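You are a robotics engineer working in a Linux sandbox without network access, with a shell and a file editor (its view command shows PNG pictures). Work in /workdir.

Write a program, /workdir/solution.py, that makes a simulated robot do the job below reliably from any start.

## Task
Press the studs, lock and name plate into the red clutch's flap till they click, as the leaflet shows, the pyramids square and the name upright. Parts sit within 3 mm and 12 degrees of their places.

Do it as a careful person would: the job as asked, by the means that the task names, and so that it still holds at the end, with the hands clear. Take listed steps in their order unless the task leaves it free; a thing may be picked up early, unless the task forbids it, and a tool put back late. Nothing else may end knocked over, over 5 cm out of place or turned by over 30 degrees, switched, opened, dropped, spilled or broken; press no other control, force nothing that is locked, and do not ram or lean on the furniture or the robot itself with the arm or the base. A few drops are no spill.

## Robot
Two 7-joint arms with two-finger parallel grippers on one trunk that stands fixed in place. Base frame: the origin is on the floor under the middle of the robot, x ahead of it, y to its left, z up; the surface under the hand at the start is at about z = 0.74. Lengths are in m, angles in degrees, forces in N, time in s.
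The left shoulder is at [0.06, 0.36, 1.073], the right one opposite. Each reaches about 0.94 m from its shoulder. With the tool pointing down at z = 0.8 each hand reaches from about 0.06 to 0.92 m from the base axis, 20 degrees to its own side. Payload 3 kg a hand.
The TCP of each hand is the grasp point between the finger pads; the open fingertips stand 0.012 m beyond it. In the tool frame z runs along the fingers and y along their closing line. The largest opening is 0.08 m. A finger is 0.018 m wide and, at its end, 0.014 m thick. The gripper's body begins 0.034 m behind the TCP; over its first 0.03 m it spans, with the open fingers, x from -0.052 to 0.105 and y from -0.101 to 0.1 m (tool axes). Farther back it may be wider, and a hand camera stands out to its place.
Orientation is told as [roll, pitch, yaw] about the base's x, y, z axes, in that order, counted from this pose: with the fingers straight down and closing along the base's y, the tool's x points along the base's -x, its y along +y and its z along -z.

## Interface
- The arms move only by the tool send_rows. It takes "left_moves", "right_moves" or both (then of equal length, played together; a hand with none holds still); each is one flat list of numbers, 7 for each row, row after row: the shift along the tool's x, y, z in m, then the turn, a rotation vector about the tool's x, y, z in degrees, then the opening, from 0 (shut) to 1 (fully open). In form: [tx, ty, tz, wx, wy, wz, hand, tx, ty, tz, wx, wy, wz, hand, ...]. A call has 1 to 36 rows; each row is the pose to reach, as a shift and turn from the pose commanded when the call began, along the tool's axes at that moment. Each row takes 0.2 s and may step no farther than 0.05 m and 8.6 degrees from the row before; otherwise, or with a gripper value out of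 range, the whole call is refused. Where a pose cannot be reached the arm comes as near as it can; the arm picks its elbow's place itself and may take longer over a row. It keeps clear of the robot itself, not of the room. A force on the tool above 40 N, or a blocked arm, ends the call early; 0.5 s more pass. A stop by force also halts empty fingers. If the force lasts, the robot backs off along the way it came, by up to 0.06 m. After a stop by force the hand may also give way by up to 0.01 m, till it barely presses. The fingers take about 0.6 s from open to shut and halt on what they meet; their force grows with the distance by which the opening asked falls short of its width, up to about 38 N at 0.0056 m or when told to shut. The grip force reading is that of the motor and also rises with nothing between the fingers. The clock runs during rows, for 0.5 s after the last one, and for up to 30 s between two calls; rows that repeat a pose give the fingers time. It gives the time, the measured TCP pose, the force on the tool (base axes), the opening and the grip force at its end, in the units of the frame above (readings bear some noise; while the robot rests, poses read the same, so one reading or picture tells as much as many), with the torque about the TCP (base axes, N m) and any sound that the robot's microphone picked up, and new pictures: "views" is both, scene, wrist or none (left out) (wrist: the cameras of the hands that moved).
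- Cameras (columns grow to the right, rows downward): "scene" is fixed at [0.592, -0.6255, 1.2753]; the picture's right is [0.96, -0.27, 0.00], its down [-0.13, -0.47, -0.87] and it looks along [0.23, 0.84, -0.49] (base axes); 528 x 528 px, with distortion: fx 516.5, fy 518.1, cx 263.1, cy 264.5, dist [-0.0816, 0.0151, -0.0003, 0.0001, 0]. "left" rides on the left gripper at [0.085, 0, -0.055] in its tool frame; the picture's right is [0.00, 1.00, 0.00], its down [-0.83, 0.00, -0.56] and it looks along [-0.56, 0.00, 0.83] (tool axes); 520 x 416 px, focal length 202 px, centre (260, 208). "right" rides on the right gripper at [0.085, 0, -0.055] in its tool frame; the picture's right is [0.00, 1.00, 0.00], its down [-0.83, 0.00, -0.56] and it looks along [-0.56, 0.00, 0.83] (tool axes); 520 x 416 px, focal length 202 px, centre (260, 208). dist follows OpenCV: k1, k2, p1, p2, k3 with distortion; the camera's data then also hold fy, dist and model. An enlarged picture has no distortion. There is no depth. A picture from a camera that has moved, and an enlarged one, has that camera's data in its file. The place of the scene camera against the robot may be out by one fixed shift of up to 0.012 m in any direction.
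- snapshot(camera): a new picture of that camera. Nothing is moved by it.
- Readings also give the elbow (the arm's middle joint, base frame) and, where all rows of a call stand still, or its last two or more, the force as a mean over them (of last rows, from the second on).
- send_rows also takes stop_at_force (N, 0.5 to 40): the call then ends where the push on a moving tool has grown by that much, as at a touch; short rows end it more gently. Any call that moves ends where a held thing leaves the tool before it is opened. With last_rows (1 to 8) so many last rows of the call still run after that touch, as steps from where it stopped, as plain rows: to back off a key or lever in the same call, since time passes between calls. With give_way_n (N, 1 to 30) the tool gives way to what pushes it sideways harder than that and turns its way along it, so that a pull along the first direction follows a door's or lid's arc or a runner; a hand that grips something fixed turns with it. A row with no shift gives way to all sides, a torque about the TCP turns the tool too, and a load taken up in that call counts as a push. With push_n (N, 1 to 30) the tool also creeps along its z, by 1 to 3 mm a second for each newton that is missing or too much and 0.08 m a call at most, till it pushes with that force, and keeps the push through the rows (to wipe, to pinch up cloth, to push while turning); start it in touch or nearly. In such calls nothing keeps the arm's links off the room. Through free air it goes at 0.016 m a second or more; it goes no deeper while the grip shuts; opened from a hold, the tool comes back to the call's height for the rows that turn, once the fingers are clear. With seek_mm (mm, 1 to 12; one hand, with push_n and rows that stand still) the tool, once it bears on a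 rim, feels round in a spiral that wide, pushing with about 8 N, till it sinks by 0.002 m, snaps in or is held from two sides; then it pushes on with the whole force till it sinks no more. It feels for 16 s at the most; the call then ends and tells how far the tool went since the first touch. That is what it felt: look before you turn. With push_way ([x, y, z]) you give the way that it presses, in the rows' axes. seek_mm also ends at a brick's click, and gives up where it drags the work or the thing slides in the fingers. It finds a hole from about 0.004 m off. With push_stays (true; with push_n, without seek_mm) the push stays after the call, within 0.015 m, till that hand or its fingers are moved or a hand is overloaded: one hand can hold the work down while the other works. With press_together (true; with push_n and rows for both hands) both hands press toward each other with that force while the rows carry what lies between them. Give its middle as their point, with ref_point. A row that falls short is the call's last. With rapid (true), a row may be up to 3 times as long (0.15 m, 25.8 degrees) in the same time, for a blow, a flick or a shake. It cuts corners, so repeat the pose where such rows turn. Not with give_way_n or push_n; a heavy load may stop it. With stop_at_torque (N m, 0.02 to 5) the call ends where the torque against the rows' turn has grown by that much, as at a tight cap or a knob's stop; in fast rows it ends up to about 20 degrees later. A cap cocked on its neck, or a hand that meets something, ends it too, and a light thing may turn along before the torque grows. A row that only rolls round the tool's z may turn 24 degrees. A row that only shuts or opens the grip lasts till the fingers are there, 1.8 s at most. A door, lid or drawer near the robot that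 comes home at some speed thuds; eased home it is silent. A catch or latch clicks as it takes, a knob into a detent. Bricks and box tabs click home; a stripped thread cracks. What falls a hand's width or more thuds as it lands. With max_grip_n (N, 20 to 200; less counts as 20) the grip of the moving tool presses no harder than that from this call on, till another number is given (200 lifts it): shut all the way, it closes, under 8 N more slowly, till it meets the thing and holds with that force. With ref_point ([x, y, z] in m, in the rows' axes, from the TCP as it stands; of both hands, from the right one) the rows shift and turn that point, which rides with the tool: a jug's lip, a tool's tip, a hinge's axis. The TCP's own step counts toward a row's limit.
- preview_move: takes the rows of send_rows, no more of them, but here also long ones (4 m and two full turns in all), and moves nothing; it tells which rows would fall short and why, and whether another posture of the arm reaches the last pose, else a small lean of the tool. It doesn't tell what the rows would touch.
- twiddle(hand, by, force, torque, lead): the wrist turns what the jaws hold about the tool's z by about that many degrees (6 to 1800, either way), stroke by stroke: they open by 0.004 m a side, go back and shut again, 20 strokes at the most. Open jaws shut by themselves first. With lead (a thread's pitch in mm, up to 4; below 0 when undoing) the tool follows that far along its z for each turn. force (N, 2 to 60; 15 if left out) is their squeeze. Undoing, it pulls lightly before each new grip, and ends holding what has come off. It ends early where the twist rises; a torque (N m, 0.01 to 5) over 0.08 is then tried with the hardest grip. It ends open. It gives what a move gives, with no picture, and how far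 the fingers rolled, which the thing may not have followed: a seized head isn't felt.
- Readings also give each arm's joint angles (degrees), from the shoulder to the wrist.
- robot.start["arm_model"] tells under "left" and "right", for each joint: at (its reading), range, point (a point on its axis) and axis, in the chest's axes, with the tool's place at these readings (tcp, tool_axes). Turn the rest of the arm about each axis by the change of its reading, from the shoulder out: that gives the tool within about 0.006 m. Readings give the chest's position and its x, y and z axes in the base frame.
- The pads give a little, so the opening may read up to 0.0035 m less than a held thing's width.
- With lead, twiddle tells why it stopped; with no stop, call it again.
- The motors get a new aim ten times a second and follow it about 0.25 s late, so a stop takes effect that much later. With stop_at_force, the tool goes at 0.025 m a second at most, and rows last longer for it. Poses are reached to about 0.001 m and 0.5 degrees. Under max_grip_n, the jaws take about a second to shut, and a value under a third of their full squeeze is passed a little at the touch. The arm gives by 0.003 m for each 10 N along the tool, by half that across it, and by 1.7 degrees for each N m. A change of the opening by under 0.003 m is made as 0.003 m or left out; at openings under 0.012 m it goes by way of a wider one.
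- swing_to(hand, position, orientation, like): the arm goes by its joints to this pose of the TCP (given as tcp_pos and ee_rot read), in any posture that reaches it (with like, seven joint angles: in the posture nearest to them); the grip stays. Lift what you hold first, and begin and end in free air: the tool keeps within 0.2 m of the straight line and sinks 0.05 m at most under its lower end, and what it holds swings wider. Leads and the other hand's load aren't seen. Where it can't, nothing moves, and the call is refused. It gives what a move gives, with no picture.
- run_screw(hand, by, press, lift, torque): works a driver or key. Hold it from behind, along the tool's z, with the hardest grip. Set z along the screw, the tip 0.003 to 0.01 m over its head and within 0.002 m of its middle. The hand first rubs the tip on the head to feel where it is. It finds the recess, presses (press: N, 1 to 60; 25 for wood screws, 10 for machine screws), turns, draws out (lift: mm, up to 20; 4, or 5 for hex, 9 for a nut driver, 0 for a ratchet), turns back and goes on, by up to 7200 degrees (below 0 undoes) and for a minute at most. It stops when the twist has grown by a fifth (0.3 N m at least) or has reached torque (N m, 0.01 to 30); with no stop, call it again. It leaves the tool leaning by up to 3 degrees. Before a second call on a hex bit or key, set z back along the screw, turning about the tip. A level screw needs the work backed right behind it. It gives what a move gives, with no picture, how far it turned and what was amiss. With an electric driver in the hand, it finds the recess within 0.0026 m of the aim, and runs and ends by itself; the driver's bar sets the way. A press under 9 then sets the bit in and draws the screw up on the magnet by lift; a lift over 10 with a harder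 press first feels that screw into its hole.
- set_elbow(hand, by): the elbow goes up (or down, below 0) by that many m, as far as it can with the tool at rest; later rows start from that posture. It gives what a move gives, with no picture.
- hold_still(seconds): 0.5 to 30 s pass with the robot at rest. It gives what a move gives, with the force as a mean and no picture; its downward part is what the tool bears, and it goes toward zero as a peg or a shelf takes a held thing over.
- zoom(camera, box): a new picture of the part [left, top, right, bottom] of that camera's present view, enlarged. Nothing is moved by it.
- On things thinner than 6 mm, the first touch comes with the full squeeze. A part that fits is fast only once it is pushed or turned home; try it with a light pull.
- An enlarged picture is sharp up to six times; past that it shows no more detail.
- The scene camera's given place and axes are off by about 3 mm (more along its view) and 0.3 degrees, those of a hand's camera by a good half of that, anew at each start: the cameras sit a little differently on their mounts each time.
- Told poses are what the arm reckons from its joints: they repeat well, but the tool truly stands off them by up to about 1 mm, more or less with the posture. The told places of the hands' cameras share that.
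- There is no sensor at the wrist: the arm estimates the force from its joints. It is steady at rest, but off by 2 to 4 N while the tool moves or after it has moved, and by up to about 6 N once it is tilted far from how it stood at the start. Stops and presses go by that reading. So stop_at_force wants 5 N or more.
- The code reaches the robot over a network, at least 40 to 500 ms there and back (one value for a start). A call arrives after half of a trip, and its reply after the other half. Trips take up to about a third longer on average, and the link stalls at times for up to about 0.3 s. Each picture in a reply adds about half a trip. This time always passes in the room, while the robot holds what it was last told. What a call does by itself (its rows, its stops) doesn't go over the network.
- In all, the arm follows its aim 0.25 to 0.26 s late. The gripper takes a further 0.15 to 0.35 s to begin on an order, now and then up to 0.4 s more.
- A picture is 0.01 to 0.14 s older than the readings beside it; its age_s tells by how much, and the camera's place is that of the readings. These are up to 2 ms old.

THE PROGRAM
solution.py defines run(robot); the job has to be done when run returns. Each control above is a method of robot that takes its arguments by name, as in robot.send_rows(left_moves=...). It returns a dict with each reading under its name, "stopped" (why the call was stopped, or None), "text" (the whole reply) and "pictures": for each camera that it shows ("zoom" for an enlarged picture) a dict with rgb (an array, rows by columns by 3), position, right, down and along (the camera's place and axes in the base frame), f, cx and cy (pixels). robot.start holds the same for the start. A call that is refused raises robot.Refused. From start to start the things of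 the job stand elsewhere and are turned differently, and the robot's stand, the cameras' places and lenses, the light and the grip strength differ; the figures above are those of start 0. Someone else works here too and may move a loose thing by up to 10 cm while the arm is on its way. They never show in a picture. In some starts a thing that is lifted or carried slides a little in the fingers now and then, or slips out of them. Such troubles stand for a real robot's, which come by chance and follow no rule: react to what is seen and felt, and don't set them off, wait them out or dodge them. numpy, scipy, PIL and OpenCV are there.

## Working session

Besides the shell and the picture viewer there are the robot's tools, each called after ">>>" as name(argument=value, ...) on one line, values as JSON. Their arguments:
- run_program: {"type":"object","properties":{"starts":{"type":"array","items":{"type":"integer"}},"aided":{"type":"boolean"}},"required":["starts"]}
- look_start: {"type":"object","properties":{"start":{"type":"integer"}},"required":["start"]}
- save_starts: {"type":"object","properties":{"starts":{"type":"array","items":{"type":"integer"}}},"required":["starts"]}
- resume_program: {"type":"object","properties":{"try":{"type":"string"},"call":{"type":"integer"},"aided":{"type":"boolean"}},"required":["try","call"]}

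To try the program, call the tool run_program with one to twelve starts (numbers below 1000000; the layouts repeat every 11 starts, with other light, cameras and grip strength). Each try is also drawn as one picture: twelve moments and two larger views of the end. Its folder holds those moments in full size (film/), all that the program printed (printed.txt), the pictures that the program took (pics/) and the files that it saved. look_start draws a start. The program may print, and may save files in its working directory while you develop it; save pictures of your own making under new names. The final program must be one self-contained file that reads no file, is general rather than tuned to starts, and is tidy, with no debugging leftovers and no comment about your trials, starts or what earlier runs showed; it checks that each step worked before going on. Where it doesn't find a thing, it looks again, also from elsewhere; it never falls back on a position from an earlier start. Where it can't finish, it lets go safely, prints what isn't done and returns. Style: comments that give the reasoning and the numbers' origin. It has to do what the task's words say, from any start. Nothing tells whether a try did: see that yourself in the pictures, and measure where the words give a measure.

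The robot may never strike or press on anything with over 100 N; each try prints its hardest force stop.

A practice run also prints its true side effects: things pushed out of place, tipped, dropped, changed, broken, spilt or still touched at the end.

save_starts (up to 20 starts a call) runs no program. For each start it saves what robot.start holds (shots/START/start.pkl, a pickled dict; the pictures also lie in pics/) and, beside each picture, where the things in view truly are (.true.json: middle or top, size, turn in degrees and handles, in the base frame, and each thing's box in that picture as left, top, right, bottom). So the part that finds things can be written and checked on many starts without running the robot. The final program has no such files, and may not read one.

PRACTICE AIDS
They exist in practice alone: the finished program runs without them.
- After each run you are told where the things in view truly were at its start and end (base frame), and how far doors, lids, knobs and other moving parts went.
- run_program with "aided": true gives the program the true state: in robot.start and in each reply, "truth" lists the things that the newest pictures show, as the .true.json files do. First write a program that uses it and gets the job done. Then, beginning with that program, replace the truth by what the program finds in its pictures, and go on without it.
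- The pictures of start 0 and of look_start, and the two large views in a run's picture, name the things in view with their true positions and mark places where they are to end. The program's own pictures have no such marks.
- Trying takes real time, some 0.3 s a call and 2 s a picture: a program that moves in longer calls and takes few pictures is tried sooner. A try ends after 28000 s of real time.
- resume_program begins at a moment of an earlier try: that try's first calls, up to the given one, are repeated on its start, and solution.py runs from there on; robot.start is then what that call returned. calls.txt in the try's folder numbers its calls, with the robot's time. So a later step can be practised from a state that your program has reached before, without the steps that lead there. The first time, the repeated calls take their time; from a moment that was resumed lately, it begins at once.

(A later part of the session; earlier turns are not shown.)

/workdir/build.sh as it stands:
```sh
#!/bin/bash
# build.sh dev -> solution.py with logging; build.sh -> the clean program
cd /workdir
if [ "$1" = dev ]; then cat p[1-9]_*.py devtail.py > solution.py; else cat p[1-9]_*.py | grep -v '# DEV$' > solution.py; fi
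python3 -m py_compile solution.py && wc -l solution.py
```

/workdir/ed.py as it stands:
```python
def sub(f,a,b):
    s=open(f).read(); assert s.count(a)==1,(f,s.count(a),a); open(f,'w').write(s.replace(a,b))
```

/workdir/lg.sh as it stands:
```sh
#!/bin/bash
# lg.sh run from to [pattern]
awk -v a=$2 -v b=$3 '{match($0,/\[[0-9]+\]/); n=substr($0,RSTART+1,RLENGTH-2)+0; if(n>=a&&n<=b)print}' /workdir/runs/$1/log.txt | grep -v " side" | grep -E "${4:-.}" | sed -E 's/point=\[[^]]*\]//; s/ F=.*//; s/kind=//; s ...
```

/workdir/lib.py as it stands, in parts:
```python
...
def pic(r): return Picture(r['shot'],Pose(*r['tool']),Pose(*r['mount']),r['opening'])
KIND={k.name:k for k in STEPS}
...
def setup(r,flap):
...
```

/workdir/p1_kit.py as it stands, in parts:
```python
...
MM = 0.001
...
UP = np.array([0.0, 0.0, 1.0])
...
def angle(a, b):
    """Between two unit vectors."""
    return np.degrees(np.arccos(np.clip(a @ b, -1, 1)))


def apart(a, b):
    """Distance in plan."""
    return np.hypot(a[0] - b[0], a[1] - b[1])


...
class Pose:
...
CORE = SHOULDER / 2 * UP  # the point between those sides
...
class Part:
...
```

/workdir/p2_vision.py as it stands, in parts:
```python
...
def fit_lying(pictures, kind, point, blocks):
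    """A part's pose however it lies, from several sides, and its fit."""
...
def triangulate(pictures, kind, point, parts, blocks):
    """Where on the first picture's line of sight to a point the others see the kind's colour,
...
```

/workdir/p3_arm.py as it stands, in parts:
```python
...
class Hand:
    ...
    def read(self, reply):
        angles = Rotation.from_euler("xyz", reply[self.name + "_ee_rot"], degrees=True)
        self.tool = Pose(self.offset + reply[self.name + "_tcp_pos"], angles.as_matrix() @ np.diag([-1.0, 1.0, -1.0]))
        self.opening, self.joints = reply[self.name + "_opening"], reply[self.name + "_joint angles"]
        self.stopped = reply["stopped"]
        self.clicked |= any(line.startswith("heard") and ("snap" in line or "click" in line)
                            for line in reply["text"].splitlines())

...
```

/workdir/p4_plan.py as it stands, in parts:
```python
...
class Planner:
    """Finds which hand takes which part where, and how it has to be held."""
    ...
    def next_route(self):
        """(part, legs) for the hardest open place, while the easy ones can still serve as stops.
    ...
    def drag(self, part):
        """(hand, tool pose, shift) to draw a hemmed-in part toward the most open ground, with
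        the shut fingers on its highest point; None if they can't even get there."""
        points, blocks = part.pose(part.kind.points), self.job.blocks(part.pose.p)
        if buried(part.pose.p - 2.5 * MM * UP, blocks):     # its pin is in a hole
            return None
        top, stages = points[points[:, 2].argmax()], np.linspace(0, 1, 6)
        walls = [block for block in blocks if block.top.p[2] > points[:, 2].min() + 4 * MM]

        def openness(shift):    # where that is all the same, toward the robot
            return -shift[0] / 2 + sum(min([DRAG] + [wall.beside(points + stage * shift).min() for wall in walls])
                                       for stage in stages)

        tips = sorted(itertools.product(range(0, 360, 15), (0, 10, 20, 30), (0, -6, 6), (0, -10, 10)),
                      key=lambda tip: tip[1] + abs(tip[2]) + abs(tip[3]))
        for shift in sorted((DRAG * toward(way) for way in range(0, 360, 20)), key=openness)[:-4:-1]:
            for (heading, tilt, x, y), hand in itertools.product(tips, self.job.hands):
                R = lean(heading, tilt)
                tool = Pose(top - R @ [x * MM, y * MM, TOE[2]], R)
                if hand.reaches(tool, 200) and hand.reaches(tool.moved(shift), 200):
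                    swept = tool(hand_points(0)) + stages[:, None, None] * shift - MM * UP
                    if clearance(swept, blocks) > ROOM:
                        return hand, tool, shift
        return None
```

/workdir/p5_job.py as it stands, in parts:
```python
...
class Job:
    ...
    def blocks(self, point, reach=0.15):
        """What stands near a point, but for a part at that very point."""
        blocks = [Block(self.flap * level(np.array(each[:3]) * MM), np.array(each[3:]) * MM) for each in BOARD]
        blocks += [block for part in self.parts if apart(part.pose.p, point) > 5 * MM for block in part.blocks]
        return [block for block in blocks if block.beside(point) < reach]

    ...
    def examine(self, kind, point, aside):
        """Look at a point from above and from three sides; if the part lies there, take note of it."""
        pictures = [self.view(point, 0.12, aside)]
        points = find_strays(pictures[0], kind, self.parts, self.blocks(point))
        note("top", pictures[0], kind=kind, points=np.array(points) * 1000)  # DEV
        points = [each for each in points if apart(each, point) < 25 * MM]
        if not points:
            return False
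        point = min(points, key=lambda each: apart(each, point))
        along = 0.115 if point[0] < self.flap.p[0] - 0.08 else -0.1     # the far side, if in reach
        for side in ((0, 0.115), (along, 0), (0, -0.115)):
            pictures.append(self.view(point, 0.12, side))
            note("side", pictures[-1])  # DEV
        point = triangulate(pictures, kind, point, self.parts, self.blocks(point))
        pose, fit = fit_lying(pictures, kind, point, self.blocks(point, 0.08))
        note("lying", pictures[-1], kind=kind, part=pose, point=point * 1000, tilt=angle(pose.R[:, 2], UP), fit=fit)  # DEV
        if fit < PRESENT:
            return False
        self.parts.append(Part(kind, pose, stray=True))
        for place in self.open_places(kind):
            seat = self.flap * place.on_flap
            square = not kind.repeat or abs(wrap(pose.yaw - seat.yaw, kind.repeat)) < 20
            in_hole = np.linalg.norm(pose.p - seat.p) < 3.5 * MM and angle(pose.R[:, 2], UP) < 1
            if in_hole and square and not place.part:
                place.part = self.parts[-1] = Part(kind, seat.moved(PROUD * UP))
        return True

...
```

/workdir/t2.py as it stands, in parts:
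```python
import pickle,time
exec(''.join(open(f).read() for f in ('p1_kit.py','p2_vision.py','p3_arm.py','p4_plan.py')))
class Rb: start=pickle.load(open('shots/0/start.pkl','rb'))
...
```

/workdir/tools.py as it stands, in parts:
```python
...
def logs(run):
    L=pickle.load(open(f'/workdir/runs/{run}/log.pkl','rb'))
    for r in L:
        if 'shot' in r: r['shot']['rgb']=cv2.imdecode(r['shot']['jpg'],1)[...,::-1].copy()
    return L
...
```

View /workdir/v/m.png

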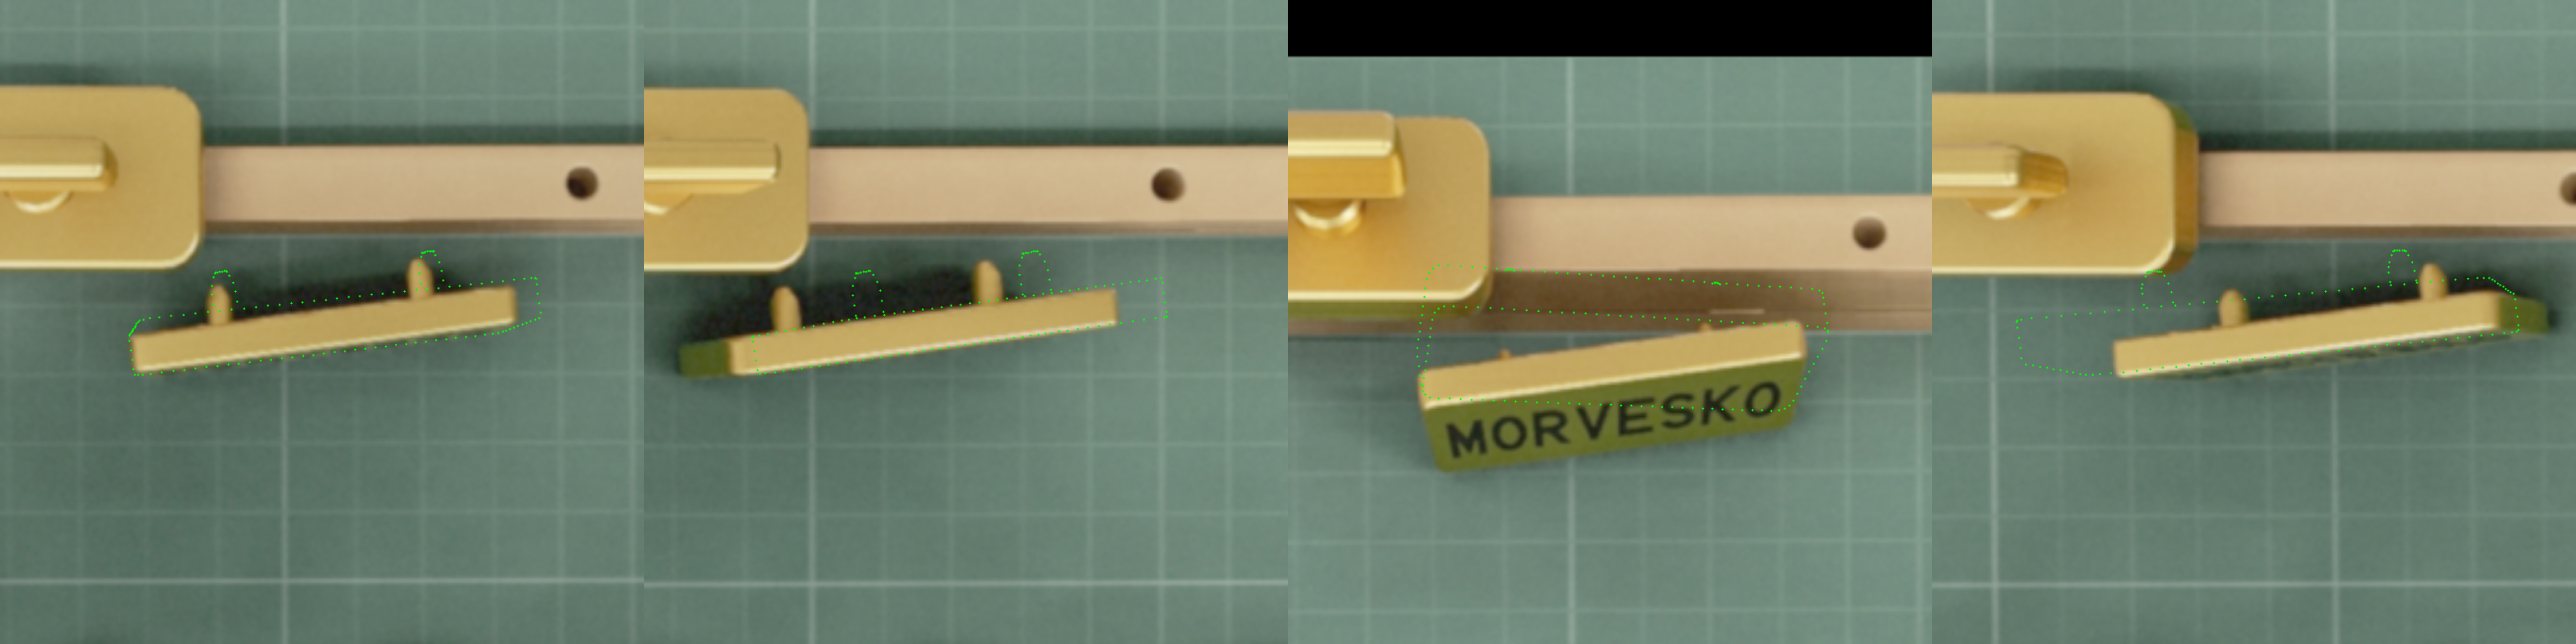

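```bash
cd /workdir; cat > /tmp/e1.py <<'EOF'
from ed import sub
sub('p5_job.py','''        point = triangulate(pictures, kind, point, self.parts, self.blocks(point))
        pose, fit = fit_lying(pictures, kind, point, self.blocks(point, 0.08))
''','''        # Its colour tells how high it lies, but shows only the upper edge of a part that stands on end.
        seen = triangulate(pictures, kind, point, self.parts, self.blocks(point))
        fits = [fit_lying(pictures, kind, each, self.blocks(each, 0.08))
                for each in ([seen, point] if seen[2] > point[2] + 4 * MM else [seen])]
        pose, fit = max(fits, key=lambda pair: pair[1])
''')
sub('p4_plan.py','''        top, stages = points[points[:, 2].argmax()], np.linspace(0, 1, 6)
''','''        height, stages = points[:, 2].max(), np.linspace(0, 1, 6)
        top = np.r_[points[points[:, 2] > height - 3 * MM, :2].mean(0), height]
''')
sub('p4_plan.py','''        the shut fingers on its highest point; None if they can't even get there."""''','''        the shut fingers on its top; None if they can't even get there."""''')
EOF
PYTHONPATH=. python3 /tmp/e1.py
cat > t26.py <<'EOF'
exec(open('lib.py').read())
L=logs('038_start53')
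for call in (91,113):
    i=[k for k,r in enumerate(L) if r['tag']=='lying' and r['call']==call][0]; r=L[i]; kind=KIND[r['kind']]
    P=[pic(x) for x in L[i-4:i]]; flap=Pose(*[x for x in L[:i] if x['tag']=='flap'][-1]['flap'])
    _,job,stray=setup(L[i-4],flap)
    point=min(L[i-4]['points']/1000,key=lambda q:apart(q,r['part'][0]))
    pose,fit=fit_lying(P,kind,point,job.blocks(point,.08)); print(pose(CORE)*1000,fit,angle(pose.R[:,2],UP),stray)
    part=Part(kind,pose,stray=True); job.parts.append(part)
    pl=Planner(job,kind); t=time.time(); part,legs=pl.next_route(); print(legs,time.time()-t)
    w=pl.drag(part); print(w and (w[0].name,w[1].p*1000,angle(w[1].R[:,2],-UP),w[2]*1000))
EOF
OMP_NUM_THREADS=1 python3 t26.py; cat t11.py
```

```text
[ 831.9 -204.5  759.6] 1.4229845760255753 93.47212784347741 [array([ 0.8, -0.2,  0.8])]
[Leg(hand=<__main__.Hand object at 0x7f4ec33b2490>, grip=Pose(p=array([0., 0., 0.]), R=array([[-0.3,  0. , -0.9],
       [ 0. ,  1. ,  0. ],
       [ 0.9, -0. , -0.3]])), width=np.float64(0.0523), play=0.008, heading=0, tilt=np.int64(50), place=None, cost=np.float64(11.785383361060486))] 0.21948003768920898
('right', array([ 831.5, -204.4,  780.2]), np.float64(0.0), array([-23.5,  -8.6,   0. ]))
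[ 836.6 -203.9  759.5] 2.33497347749275 52.07170731606741 [array([ 0.8, -0.2,  0.8])]
[None] 6.976621627807617
('right', array([ 833.3, -205. ,  779.5]), np.float64(0.0), array([-25.,   0.,   0.]))
exec(open('t10.py').read().split("if __name__")[0])
from multiprocessing import Pool
REST={CONE:(0,45,90,124),DOME:(0,43,90,162,180),PYRAMID:(0,43,90,137),NAME:(0,40,90,180),LOCK:(0,27,90,180)}
def rest(job,kind,xy,R):
    pose=Pose(np.r_[xy,0.9],R); pts=pose(kind.points)
    B=job.blocks(pose.p)
    tops=np.max([np.where(b.beside(pts)==0,b.top.p[2],0) for b in B],0)
    return pose.moved(-(pts[:,2]-tops).min()*UP), np.ptp(tops)
def one(seed):
    rng=np.random.default_rng(seed); yc=rng.choice([.122,.022,-.028]); job=world(yc)
    n=rng.integers(13) if seed%1000<500 else rng.integers(3,5); seq=[k for k in STEPS for _ in k.places]
    for k in seq[:n]: step(job,k)
    kind=seq[n]; part,legs=Planner(job,kind).next_route(); job.parts.remove(part)
    while True:
        f=rng.choice([0,0,0,.3,.6,1]); xy=(part.pose.p*(1-f)+f*job.flap(legs[0].place.on_flap.p))[:2]+rng.normal(size=2)*0.018
        if seed>=1000: xy=job.flap([rng.uniform(-.06,.07),np.sign(part.pose.p[1]-yc)*rng.uniform(.105,.14),0])[:2]
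        T=rng.choice(REST[kind]); yaw=rng.uniform(0,360) if len(kind.pins)==1 else rng.normal()*25
        pose,uneven=rest(job,kind,xy,turn('z',yaw)@turn('y',T*rng.choice([-1,1])))
        if uneven==0 and pose.p[2]<0.803 and all(apart(p.pose.p,xy)>0.017+p.kind.half[1]/2 for p in job.parts): break
    out=f"{seed} yc {yc} {kind.name:12s} at {(pose.p-job.flap.p)*1000} tilt {T} yaw {wrap(yaw):.0f}:"; t=time.time()
    for i in range(6):
        p=Part(kind,pose,stray=True); job.parts.append(p)
        _,legs=Planner(job,kind).next_route()
        if not legs[0] or (i==0 and len(sys.argv)>3):
            t1=time.time(); w=Planner(job,kind).drag(p)
            if not w: out+=" STUCK"; break
            out+=f" DRAG {w[0].name[0]} off {angle(w[1].R[:,2],-UP):.0f} out {w[0].outward(w[1]):.0f} by {w[2]*1000} {time.time()-t1:.1f}s"; job.parts.remove(p)
            pose,_=rest(job,kind,(pose.p+w[2])[:2],pose.R); continue
        l=legs[0]; tool=pose*l.grip
        if l.place: out+=f" -> {l.hand.name[0]} out {l.hand.outward(tool):.0f} off {angle(tool.R[:,2],-UP):.0f} legs {len(legs)} OK"; break
        job.parts.remove(p); spot=job.flap(CLEARING)
        R=lean(bearing(spot-l.hand.shoulder)+70*l.hand.side,l.tilt)@l.grip.R.T
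        t2=angle(R[:,2],UP); 
        out+=f" [{l.hand.name[0]} out {l.hand.outward(tool):.0f} {np.degrees(np.arcsin(-tool.R[2,0]))*-1:.0f}>{l.tilt:.0f} roll {np.degrees(np.arcsin(tool.R[2,1])):.0f} x,d {(l.grip.inverse()(CORE)[::2]*[1000,-1000]+[0,12])} left {t2:.0f} c{l.cost:.1f}]"
        new=min(REST[kind],key=lambda r:abs(r-t2)-(15 if r==REST[kind][1] else 0))
        ax=np.cross(UP,R[:,2]); ax/=np.linalg.norm(ax)+1e-9
        R=spin(ax*(new-t2))@R
        if kind is PYRAMID and new: R=turn('z',bearing(R[:,2]))@turn('y',new)
        pose,_=rest(job,kind,spot[:2],R)
    else: out+=" LOOP"
    return out+f" ({time.time()-t:.0f}s)"
if __name__=='__main__':
    for o in Pool(2).map(one,range(int(sys.argv[1]),int(sys.argv[2]))): print(o)
```

```bash
cd /workdir; for s in 81 97 117 73 121; do echo "=== $s"; cat runs/038_start$s/printed.txt; done; W=200 ./lg.sh 038_start81 60 999 'LEG|trouble|lying|gripped|DROP|\] [0-9.]+ \[|touch|press|seek|drag'
```

```text
=== 81
Trying again, as the part slipped out of the right hand.
Trying again, as the part slipped out of the right hand.
Trying again, as the part slipped out of the right hand.
Trying again, as the part slipped out of the right hand.
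Not done: 4 x dome stud, 4 x pyramid stud.
=== 97
Trying again, as the part slipped out of the right hand.
Trying again, as the part slipped out of the right hand.
Trying again, as the part slipped out of the left hand.
Not done: 4 x dome stud, 4 x pyramid stud.
=== 117
Trying again, as the part slipped out of the right hand.
Trying again, as the part slipped out of the right hand.
Trying again, as the turn lock did not click.
Not done: 4 x dome stud, 4 x pyramid stud.
=== 73
Trying again, as the part slipped out of the right hand.
Trying again, as the part slipped out of the right hand.
Not done: 4 x dome stud, 4 x pyramid stud.
=== 121
Trying again, as the part slipped out of the right hand.
Trying again, as the part slipped out of the right hand.
Not done: 4 x dome stud, 4 x pyramid stud.
[60] 114.5 press moved=[ 0.3 0. -2.7] click=True
[62] 116.9 LEG cone stud hand=left out=-1.61 grip=[ 2.3 -0.4 15.9] off=20.0 play=8.0 tilt=20.0 give=-25 to=[ 0. 63.5] cost=6.0
[67] 124.1 gripped cone stud part=[851.3 243. 764.6]/0.0 opening=12.4 width=14.0 TRUE-part=[-0.3 0. -0.6] yaw -90.0 tilt 0
[72] 132.9 touch at=[ 0.1 -0.1 0.9] stopped=True
[73] 135.3 press moved=[-0.1 -0.2 -2.3] click=True
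[75] 138.2 LEG name plate hand=right out=4.15 grip=[ 1.4 0. 15.9] off=20.0 play=8.0 tilt=20.0 give=0 to=[31. 0.] cost=6.35
[82] 150.4 gripped name plate part=[ 850.8 -304.2 764.6]/-0.1 opening=50.7 width=52.0 TRUE-part=[ 0.2 1.2 -0.6] yaw -90.0 tilt 0
[85] 155.0 DROP name plate f=0.29 at=[ 846.7 -227.1 837.8]
[87] 158.5 trouble what=the part slipped out of the right hand
[101] 173.9 lying name plate part=[ 799.5 -246.4 761.2]/44.9 tilt=90.58 fit=1.79 TRUE-part=[-0.9 1.1 -1.2] yaw -45.0 tilt 90
[101] 173.9 LEG name plate hand=right out=168.63 grip=[ 9.5 -0.5 1.4] off=32.0 play=8.0 tilt=50.0 give=0 to=None cost=16.86
 [102] 206.1 ['right hand out of reach, approached as far as the arm can: row 5 (row 5: joint 5, 6 at its end (1 is at the shoulder); short by 0.037 m and 1.0 degrees)']
[108] 221.2 gripped name plate part=[ 801.3 -251.4 761. ]/44.9 opening=40.2 width=49.2 TRUE-part=[-2.7 4. -0. ] yaw -43.0 tilt 102
 [109] 222.6 ['stopped in row 3 (right hand): the held thing left the tool; the commanded pose is now the measured one']
[109] 222.6 trouble what=the part slipped out of the right hand
[123] 241.3 lying name plate part=[ 813.7 -252.4 757.8]/-88.3 tilt=178.83 fit=2.85 TRUE-part=[-0.7 0.4 -1.3] yaw 2.0 tilt 180
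[123] 241.3 LEG name plate hand=right out=8.12 grip=[ 0.2 0. -6.6] off=0.0 play=8.0 tilt=50.0 give=0 to=None cost=14.56
[128] 278.0 gripped name plate part=[ 814. -252.1 757.5]/-88.3 opening=14.9 width=17.5 TRUE-part=[-1. 1.1 -1. ] yaw 1.0 tilt 180
 [130] 282.3 ['stopped in row 9 (right hand): the held thing left the tool; the commanded pose is now the measured one']
[130] 282.3 trouble what=the part slipped out of the right hand
[144] 297.2 lying name plate part=[ 660.9 -193.7 747.2]/111.4 tilt=88.52 fit=1.76 TRUE-part=[-0.7 1.2 0.8] yaw 22.0 tilt 90
[144] 297.2 LEG name plate hand=right out=70.23 grip=[8.5 0.1 2.7] off=22.0 play=8.0 tilt=50.0 give=0 to=None cost=13.75
[149] 335.6 gripped name plate part=[ 661.1 -193.6 747.3]/111.4 opening=50.5 width=51.9 TRUE-part=[-0.9 1.1 0.7] yaw 22.0 tilt 90
[164] 357.1 lying name plate part=[587.3 -25.7 745.5]/136.0 tilt=39.3 fit=2.23 TRUE-part=[-1.1 0.5 -0.1] yaw 46.0 tilt 38
[164] 357.1 LEG name plate hand=right out=76.88 grip=[ 2. 0.1 11.2] off=32.0 play=8.0 tilt=50.0 give=0 to=None cost=4.49
[169] 377.5 gripped name plate part=[587.1 -26.1 745.1]/136.0 opening=51.0 width=52.1 TRUE-part=[0.1 0.9 0.3] yaw 46.0 tilt 38
[184] 398.8 lying name plate part=[586.4 -28.5 744.5]/143.4 tilt=37.9 fit=1.98 TRUE-part=[-0.7 0.6 0.9] yaw 54.0 tilt 38
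[184] 398.8 LEG name plate hand=right out=249.76 grip=[ 1.4 0. 15.9] off=17.9 play=8.0 tilt=20.0 give=0 to=[31. 0.] cost=8.8
[189] 422.7 gripped name plate part=[586.7 -28.3 744.8]/143.4 opening=50.8 width=52.0 TRUE-part=[-1. 0.5 0.6] yaw 54.0 tilt 39
[194] 435.9 touch at=[0. 0.5 0.6] stopped=True
[195] 438.9 press moved=[ 0.4 -0.2 -2.8] click=True
[197] 442.0 LEG turn lock hand=right out=10.41 grip=[ 1.4 0. 15.9] off=20.0 play=8.0 tilt=20.0 give=0 to=[-31. 0.] cost=6.46
[202] 449.0 gripped turn lock part=[ 851.9 -217.5 764.6]/-1.2 opening=40.6 width=42.0 TRUE-part=[-0.9 0.5 -0.6] yaw -91.0 tilt 1
[205] 453.4 DROP turn lock f=0.48 at=[ 813.2 -126.6 837. ]
[207] 456.2 trouble what=the part slipped out of the right hand
[221] 470.8 lying turn lock part=[ 813.4 -232.2 758.6]/1.2 tilt=0.0 fit=3.24 TRUE-part=[-1.4 1.2 -0.6] yaw -89.0 tilt 0
[221] 470.8 LEG turn lock hand=right out=8.43 grip=[ 1.4 0. 15.9] off=20.0 play=8.0 tilt=20.0 give=0 to=[-31. 0.] cost=6.4
 [222] 502.8 ['right hand out of reach, approached as far as the arm can: row 4 (row 4: joint 5, 6 at its end (1 is at the shoulder); short by 0.023 m and 0.0 degrees)']
[228] 515.2 gripped turn lock part=[ 813.5 -231.4 758.5]/0.4 opening=40.6 width=42.0 TRUE-part=[-1.5 0.4 -0.5] yaw -89.0 tilt 0
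[233] 523.5 touch at=[0.3 0.2 1.3] stopped=True
[234] 526.5 press moved=[ 0.6 0.4 -3. ] click=True
```

```bash
cd /workdir; for s in 117 73 121 97; do echo "=== $s"; W=220 ./lg.sh 038_start$s 64 999 'trouble|lying|DROP|\] [0-9.]+ \[|touch|press|seek|drag|LEG' ; done
```

```text
=== 117
[71] 127.6 DROP name plate f=0.82 at=[833. -32. 836.4]
[73] 130.5 trouble what=the part slipped out of the right hand
[89] 154.2 lying name plate part=[825.2 -12.3 794.2]/2.6 tilt=11.03 fit=2.37 TRUE-part=[-0.2 0.3 -3.2] yaw -88.0 tilt 8
[89] 154.2 LEG name plate hand=right out=14.39 grip=[-0.7 1.4 11.2] off=20.0 play=8.0 tilt=-18.0 give=0 to=None cost=6.69
[110] 216.8 lying name plate part=[583.7 23.6 745.1]/-45.5 tilt=39.51 fit=2.46 TRUE-part=[-0.5 0.2 0.3] yaw -135.0 tilt 38
[110] 216.8 LEG name plate hand=left out=-12.58 grip=[ 1.4 0. 15.9] off=19.51 play=8.0 tilt=20.0 give=0 to=[31. 0.] cost=6.35
[120] 248.2 touch at=[ 0.8 -0.5 1.5] stopped=True
[121] 251.3 press moved=[ 0.3 0.4 -3.2] click=True
[124] 255.2 LEG turn lock hand=right out=13.61 grip=[ 1.4 0. 15.9] off=20.0 play=8.0 tilt=20.0 give=0 to=[-31. 0.] cost=6.6
[133] 271.3 DROP turn lock f=0.22 at=[ 833.2 -126.7 836.6]
[135] 274.3 trouble what=the part slipped out of the right hand
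[152] 298.6 lying turn lock part=[804.7 -93.4 765.7]/3.3 tilt=39.23 fit=2.27 TRUE-part=[-0.3 -0.2 0. ] yaw -87.0 tilt 39
[152] 298.6 LEG turn lock hand=right out=109.32 grip=[0.6 0.9 9.9] off=32.0 play=8.0 tilt=0.0 give=0 to=None cost=8.95
[174] 362.3 lying turn lock part=[583.2 21.8 744.9]/-124.4 tilt=26.45 fit=2.8 TRUE-part=[-0.8 -0.9 0.1] yaw -34.0 tilt 27
[174] 362.3 LEG turn lock hand=right out=160.27 grip=[ 1.4 0. 15.9] off=6.48 play=8.0 tilt=20.0 give=0 to=[-31. 0.] cost=7.51
[185] 400.3 touch at=[-0.4 -0. 0.2] stopped=True
[186] 403.1 press moved=[ 0.2 0.2 -0.1] click=False
[186] 403.1 trouble what=the turn lock did not click
[201] 421.7 lying turn lock part=[763.5 23.1 791.6]/-0.0 tilt=0.0 fit=2.71 TRUE-part=[-0.5 -0.1 0.4] yaw 90.0 tilt 0
[201] 421.7 LEG turn lock hand=left out=25.42 grip=[ 1.4 0. 15.9] off=20.0 play=4.5 tilt=20.0 give=0 to=[-31. 0.] cost=6.78
[208] 463.1 press moved=[ 0.3 -0.7 -3.3] click=True
=== 73
[64] 108.2 LEG name plate hand=right out=7.71 grip=[ 0.6 0. 16.1] off=23.0 play=8.0 tilt=23.0 give=0 to=[31. 0.] cost=7.46
[73] 123.1 DROP name plate f=0.35 at=[ 845. -158.4 836.9]
[75] 125.7 trouble what=the part slipped out of the right hand
[91] 147.1 lying name plate part=[ 793.1 -144.7 760.5]/-19.7 tilt=92.71 fit=1.32 TRUE-part=[-0.6 -1.1 -0.5] yaw -109.0 tilt 90
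[91] 147.1 LEG name plate hand=right out=196.48 grip=[ 9.2 -0.9 2.1] off=22.0 play=8.0 tilt=50.0 give=0 to=None cost=15.71
[112] 214.0 lying name plate part=[585.7 24.3 745.6]/138.7 tilt=39.47 fit=2.45 TRUE-part=[-0.5 0.5 -0.2] yaw 49.0 tilt 38
[112] 214.0 LEG name plate hand=left out=-7.38 grip=[ 1.8 -0.1 11. ] off=32.0 play=8.0 tilt=50.0 give=0 to=None cost=4.81
[132] 256.7 lying name plate part=[585.2 23.1 745.9]/-144.7 tilt=41.25 fit=2.23 TRUE-part=[-0.5 -0.3 -0.5] yaw 125.0 tilt 38
[132] 256.7 LEG name plate hand=right out=180.81 grip=[ 0.6 0. 16.1] off=18.25 play=8.0 tilt=23.0 give=0 to=[31. 0.] cost=8.71
[143] 295.9 touch at=[0.5 0. 2.4] stopped=True
 [144] 298.6 ['stopped in row 11 (right hand): the force on the tool passed its limit at 40 N (the readings are from after the stop); the commanded pose is now the measured one']
[144] 298.6 press moved=[ 1.1 -0.2 -3.6] click=True
[146] 301.5 LEG turn lock hand=right out=13.84 grip=[ 1.4 0. 15.9] off=20.0 play=8.0 tilt=20.0 give=0 to=[-31. 0.] cost=6.6
[154] 313.1 DROP turn lock f=0.98 at=[763.2 20. 836. ]
[156] 316.1 trouble what=the part slipped out of the right hand
[171] 334.3 lying turn lock part=[762.4 20.1 796.6]/1.5 tilt=0.0 fit=2.94 TRUE-part=[-0.4 -0.1 -0.6] yaw -89.0 tilt 0
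[171] 334.3 LEG turn lock hand=left out=27.32 grip=[ 1.4 0. 15.9] off=20.0 play=4.5 tilt=20.0 give=0 to=[-31. 0.] cost=6.44
[182] 378.1 touch at=[ 0.4 -0.2 1.3] stopped=True
[183] 380.9 press moved=[ 0.1 0.3 -3. ] click=True
=== 121
[71] 129.7 DROP name plate f=0.5 at=[805.3 -12.9 836.7]
[73] 133.0 trouble what=the part slipped out of the right hand
[89] 156.1 lying name plate part=[805.1 -13.8 758.2]/-0.4 tilt=0.0 fit=2.68 TRUE-part=[-0.1 -0.2 -0.2] yaw -90.0 tilt 0
[89] 156.1 LEG name plate hand=right out=114.66 grip=[ 0. -4. 9.] off=32.0 play=8.0 tilt=-32.0 give=0 to=None cost=8.52
[110] 220.9 lying name plate part=[584.4 122. 746.4]/62.3 tilt=0.0 fit=2.6 TRUE-part=[-0.4 -0. -0.4] yaw -28.0 tilt 0
[110] 220.9 LEG name plate hand=left out=86.61 grip=[ 1.4 0. 15.9] off=20.0 play=8.0 tilt=20.0 give=0 to=[31. 0.] cost=6.47
[120] 251.3 touch at=[ 0.4 -0.3 1.6] stopped=True
[121] 254.3 press moved=[ 0.4 0.3 -3.2] click=True
[123] 256.9 LEG turn lock hand=right out=22.32 grip=[-0.2 0. 16.2] off=26.0 play=8.0 tilt=26.0 give=0 to=[-31. 0.] cost=11.03
[132] 274.1 DROP turn lock f=0.44 at=[816.5 18.6 837.3]
[134] 277.4 trouble what=the part slipped out of the right hand
[151] 302.9 lying turn lock part=[817.3 -1. 769. ]/-179.8 tilt=178.72 fit=2.87 TRUE-part=[-0.2 -0. -0.5] yaw 90.0 tilt 180
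[151] 302.9 LEG turn lock hand=right out=125.13 grip=[-0.8 3.9 -3.9] off=32.0 play=8.0 tilt=50.0 give=0 to=None cost=15.51
[173] 369.1 lying turn lock part=[607.7 111.1 756.4]/-117.4 tilt=178.57 fit=3.16 TRUE-part=[-0.7 1.1 0.1] yaw 153.0 tilt 180
[173] 369.1 LEG turn lock hand=left out=84.99 grip=[-5.8 -0.2 -2.2] off=50.0 play=8.0 tilt=-32.0 give=0 to=None cost=19.75
[193] 415.6 lying turn lock part=[580.2 119.3 752.7]/-134.1 tilt=124.81 fit=2.53 TRUE-part=[-0.1 0.9 -0.6] yaw 136.0 tilt 127
[193] 415.6 LEG turn lock hand=left out=70.57 grip=[-7.2 -0.1 4.5] off=50.0 play=8.0 tilt=-32.0 give=0 to=None cost=7.85
[213] 469.3 lying turn lock part=[586. 124.8 744.8]/-135.5 tilt=24.95 fit=2.99 TRUE-part=[-0.3 0.8 0.2] yaw 134.0 tilt 27
[213] 469.3 LEG turn lock hand=left out=69.05 grip=[-1.4 -0. 15.9] off=44.94 play=8.0 tilt=20.0 give=0 to=[-31. 0.] cost=7.69
[223] 495.2 touch at=[ 0.1 -0.1 4.4] stopped=True
[224] 496.7 touch2 at=[-0.1 -0.3 0.6] stopped=False
 [225] 498.5 ['stopped in row 6 (left hand): the force on the tool passed its limit at 40 N (the readings are from after the stop); the commanded pose is now the measured one']
[225] 498.5 press moved=[ 0.2 -0.2 -2.1] click=True
=== 97
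[71] 116.8 DROP name plate f=0.55 at=[ 840.5 -101.4 836.8]
[73] 119.4 trouble what=the part slipped out of the right hand
[89] 140.2 lying name plate part=[840.9 -91.5 770.6]/179.6 tilt=46.96 fit=1.57 TRUE-part=[-2. -2.8 -0.3] yaw -90.0 tilt 46
[89] 140.2 LEG name plate hand=right out=121.0 grip=[-0.1 -1.8 10.4] off=16.22 play=8.0 tilt=24.0 give=0 to=None cost=11.17
[110] 201.3 lying name plate part=[583.7 25.6 744.5]/56.0 tilt=40.66 fit=2.35 TRUE-part=[ 0.5 -0.4 0.9] yaw -34.0 tilt 38
[110] 201.3 LEG name plate hand=left out=87.5 grip=[ 1.4 0. 15.9] off=20.66 play=8.0 tilt=20.0 give=0 to=[31. 0.] cost=6.65
[120] 229.8 touch at=[0.1 0. 3. ] stopped=True
[121] 231.5 touch2 at=[-0.1 0. 0.6] stopped=True
[122] 234.2 press moved=[ 0.7 0. -2.4] click=True
[124] 236.7 LEG turn lock hand=right out=13.63 grip=[ 1.4 0. 15.9] off=20.0 play=8.0 tilt=20.0 give=0 to=[-31. 0.] cost=6.6
[133] 252.1 DROP turn lock f=0.97 at=[762.2 14.7 837.6]
[135] 255.1 trouble what=the part slipped out of the right hand
[150] 271.0 lying turn lock part=[760.3 15.3 795.7]/-179.8 tilt=0.0 fit=2.94 TRUE-part=[-0.3 -0.3 0.3] yaw -90.0 tilt 0
[150] 271.0 LEG turn lock hand=left out=206.26 grip=[ 1.4 -0. 9.9] off=11.0 play=8.0 tilt=20.0 give=0 to=None cost=2.89
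 [157] 316.7 ['heard: thud', 'stopped in row 20 (left hand): the held thing left the tool; the commanded pose is now the measured one']
[157] 316.7 trouble what=the part slipped out of the left hand
[171] 329.6 lying turn lock part=[615.6 18.9 745.7]/-103.6 tilt=29.15 fit=2.79 TRUE-part=[ 0. -0.2 -0.5] yaw 166.0 tilt 27
[171] 329.6 LEG turn lock hand=right out=137.38 grip=[ 1.4 0. 15.9] off=9.15 play=8.0 tilt=20.0 give=0 to=[-31. 0.] cost=7.23
[182] 364.3 touch at=[-0.4 0.1 2.4] stopped=True
[183] 367.1 press moved=[ 0.4 -0.1 -3.8] click=True
```

```bash
cd /workdir; mkdir -p old/ctx6; cp p[1-5]_*.py old/ctx6/; ./build.sh dev; tail -n 3 solution.py
```

```text
1517 solution.py
    LOG.append(rec)
    rec["q"] = [w.last[h + "_joint angles"] for h in ("left", "right")]
    say(f"[{w.calls}] {w.last['time']} {tag}", *out)
```

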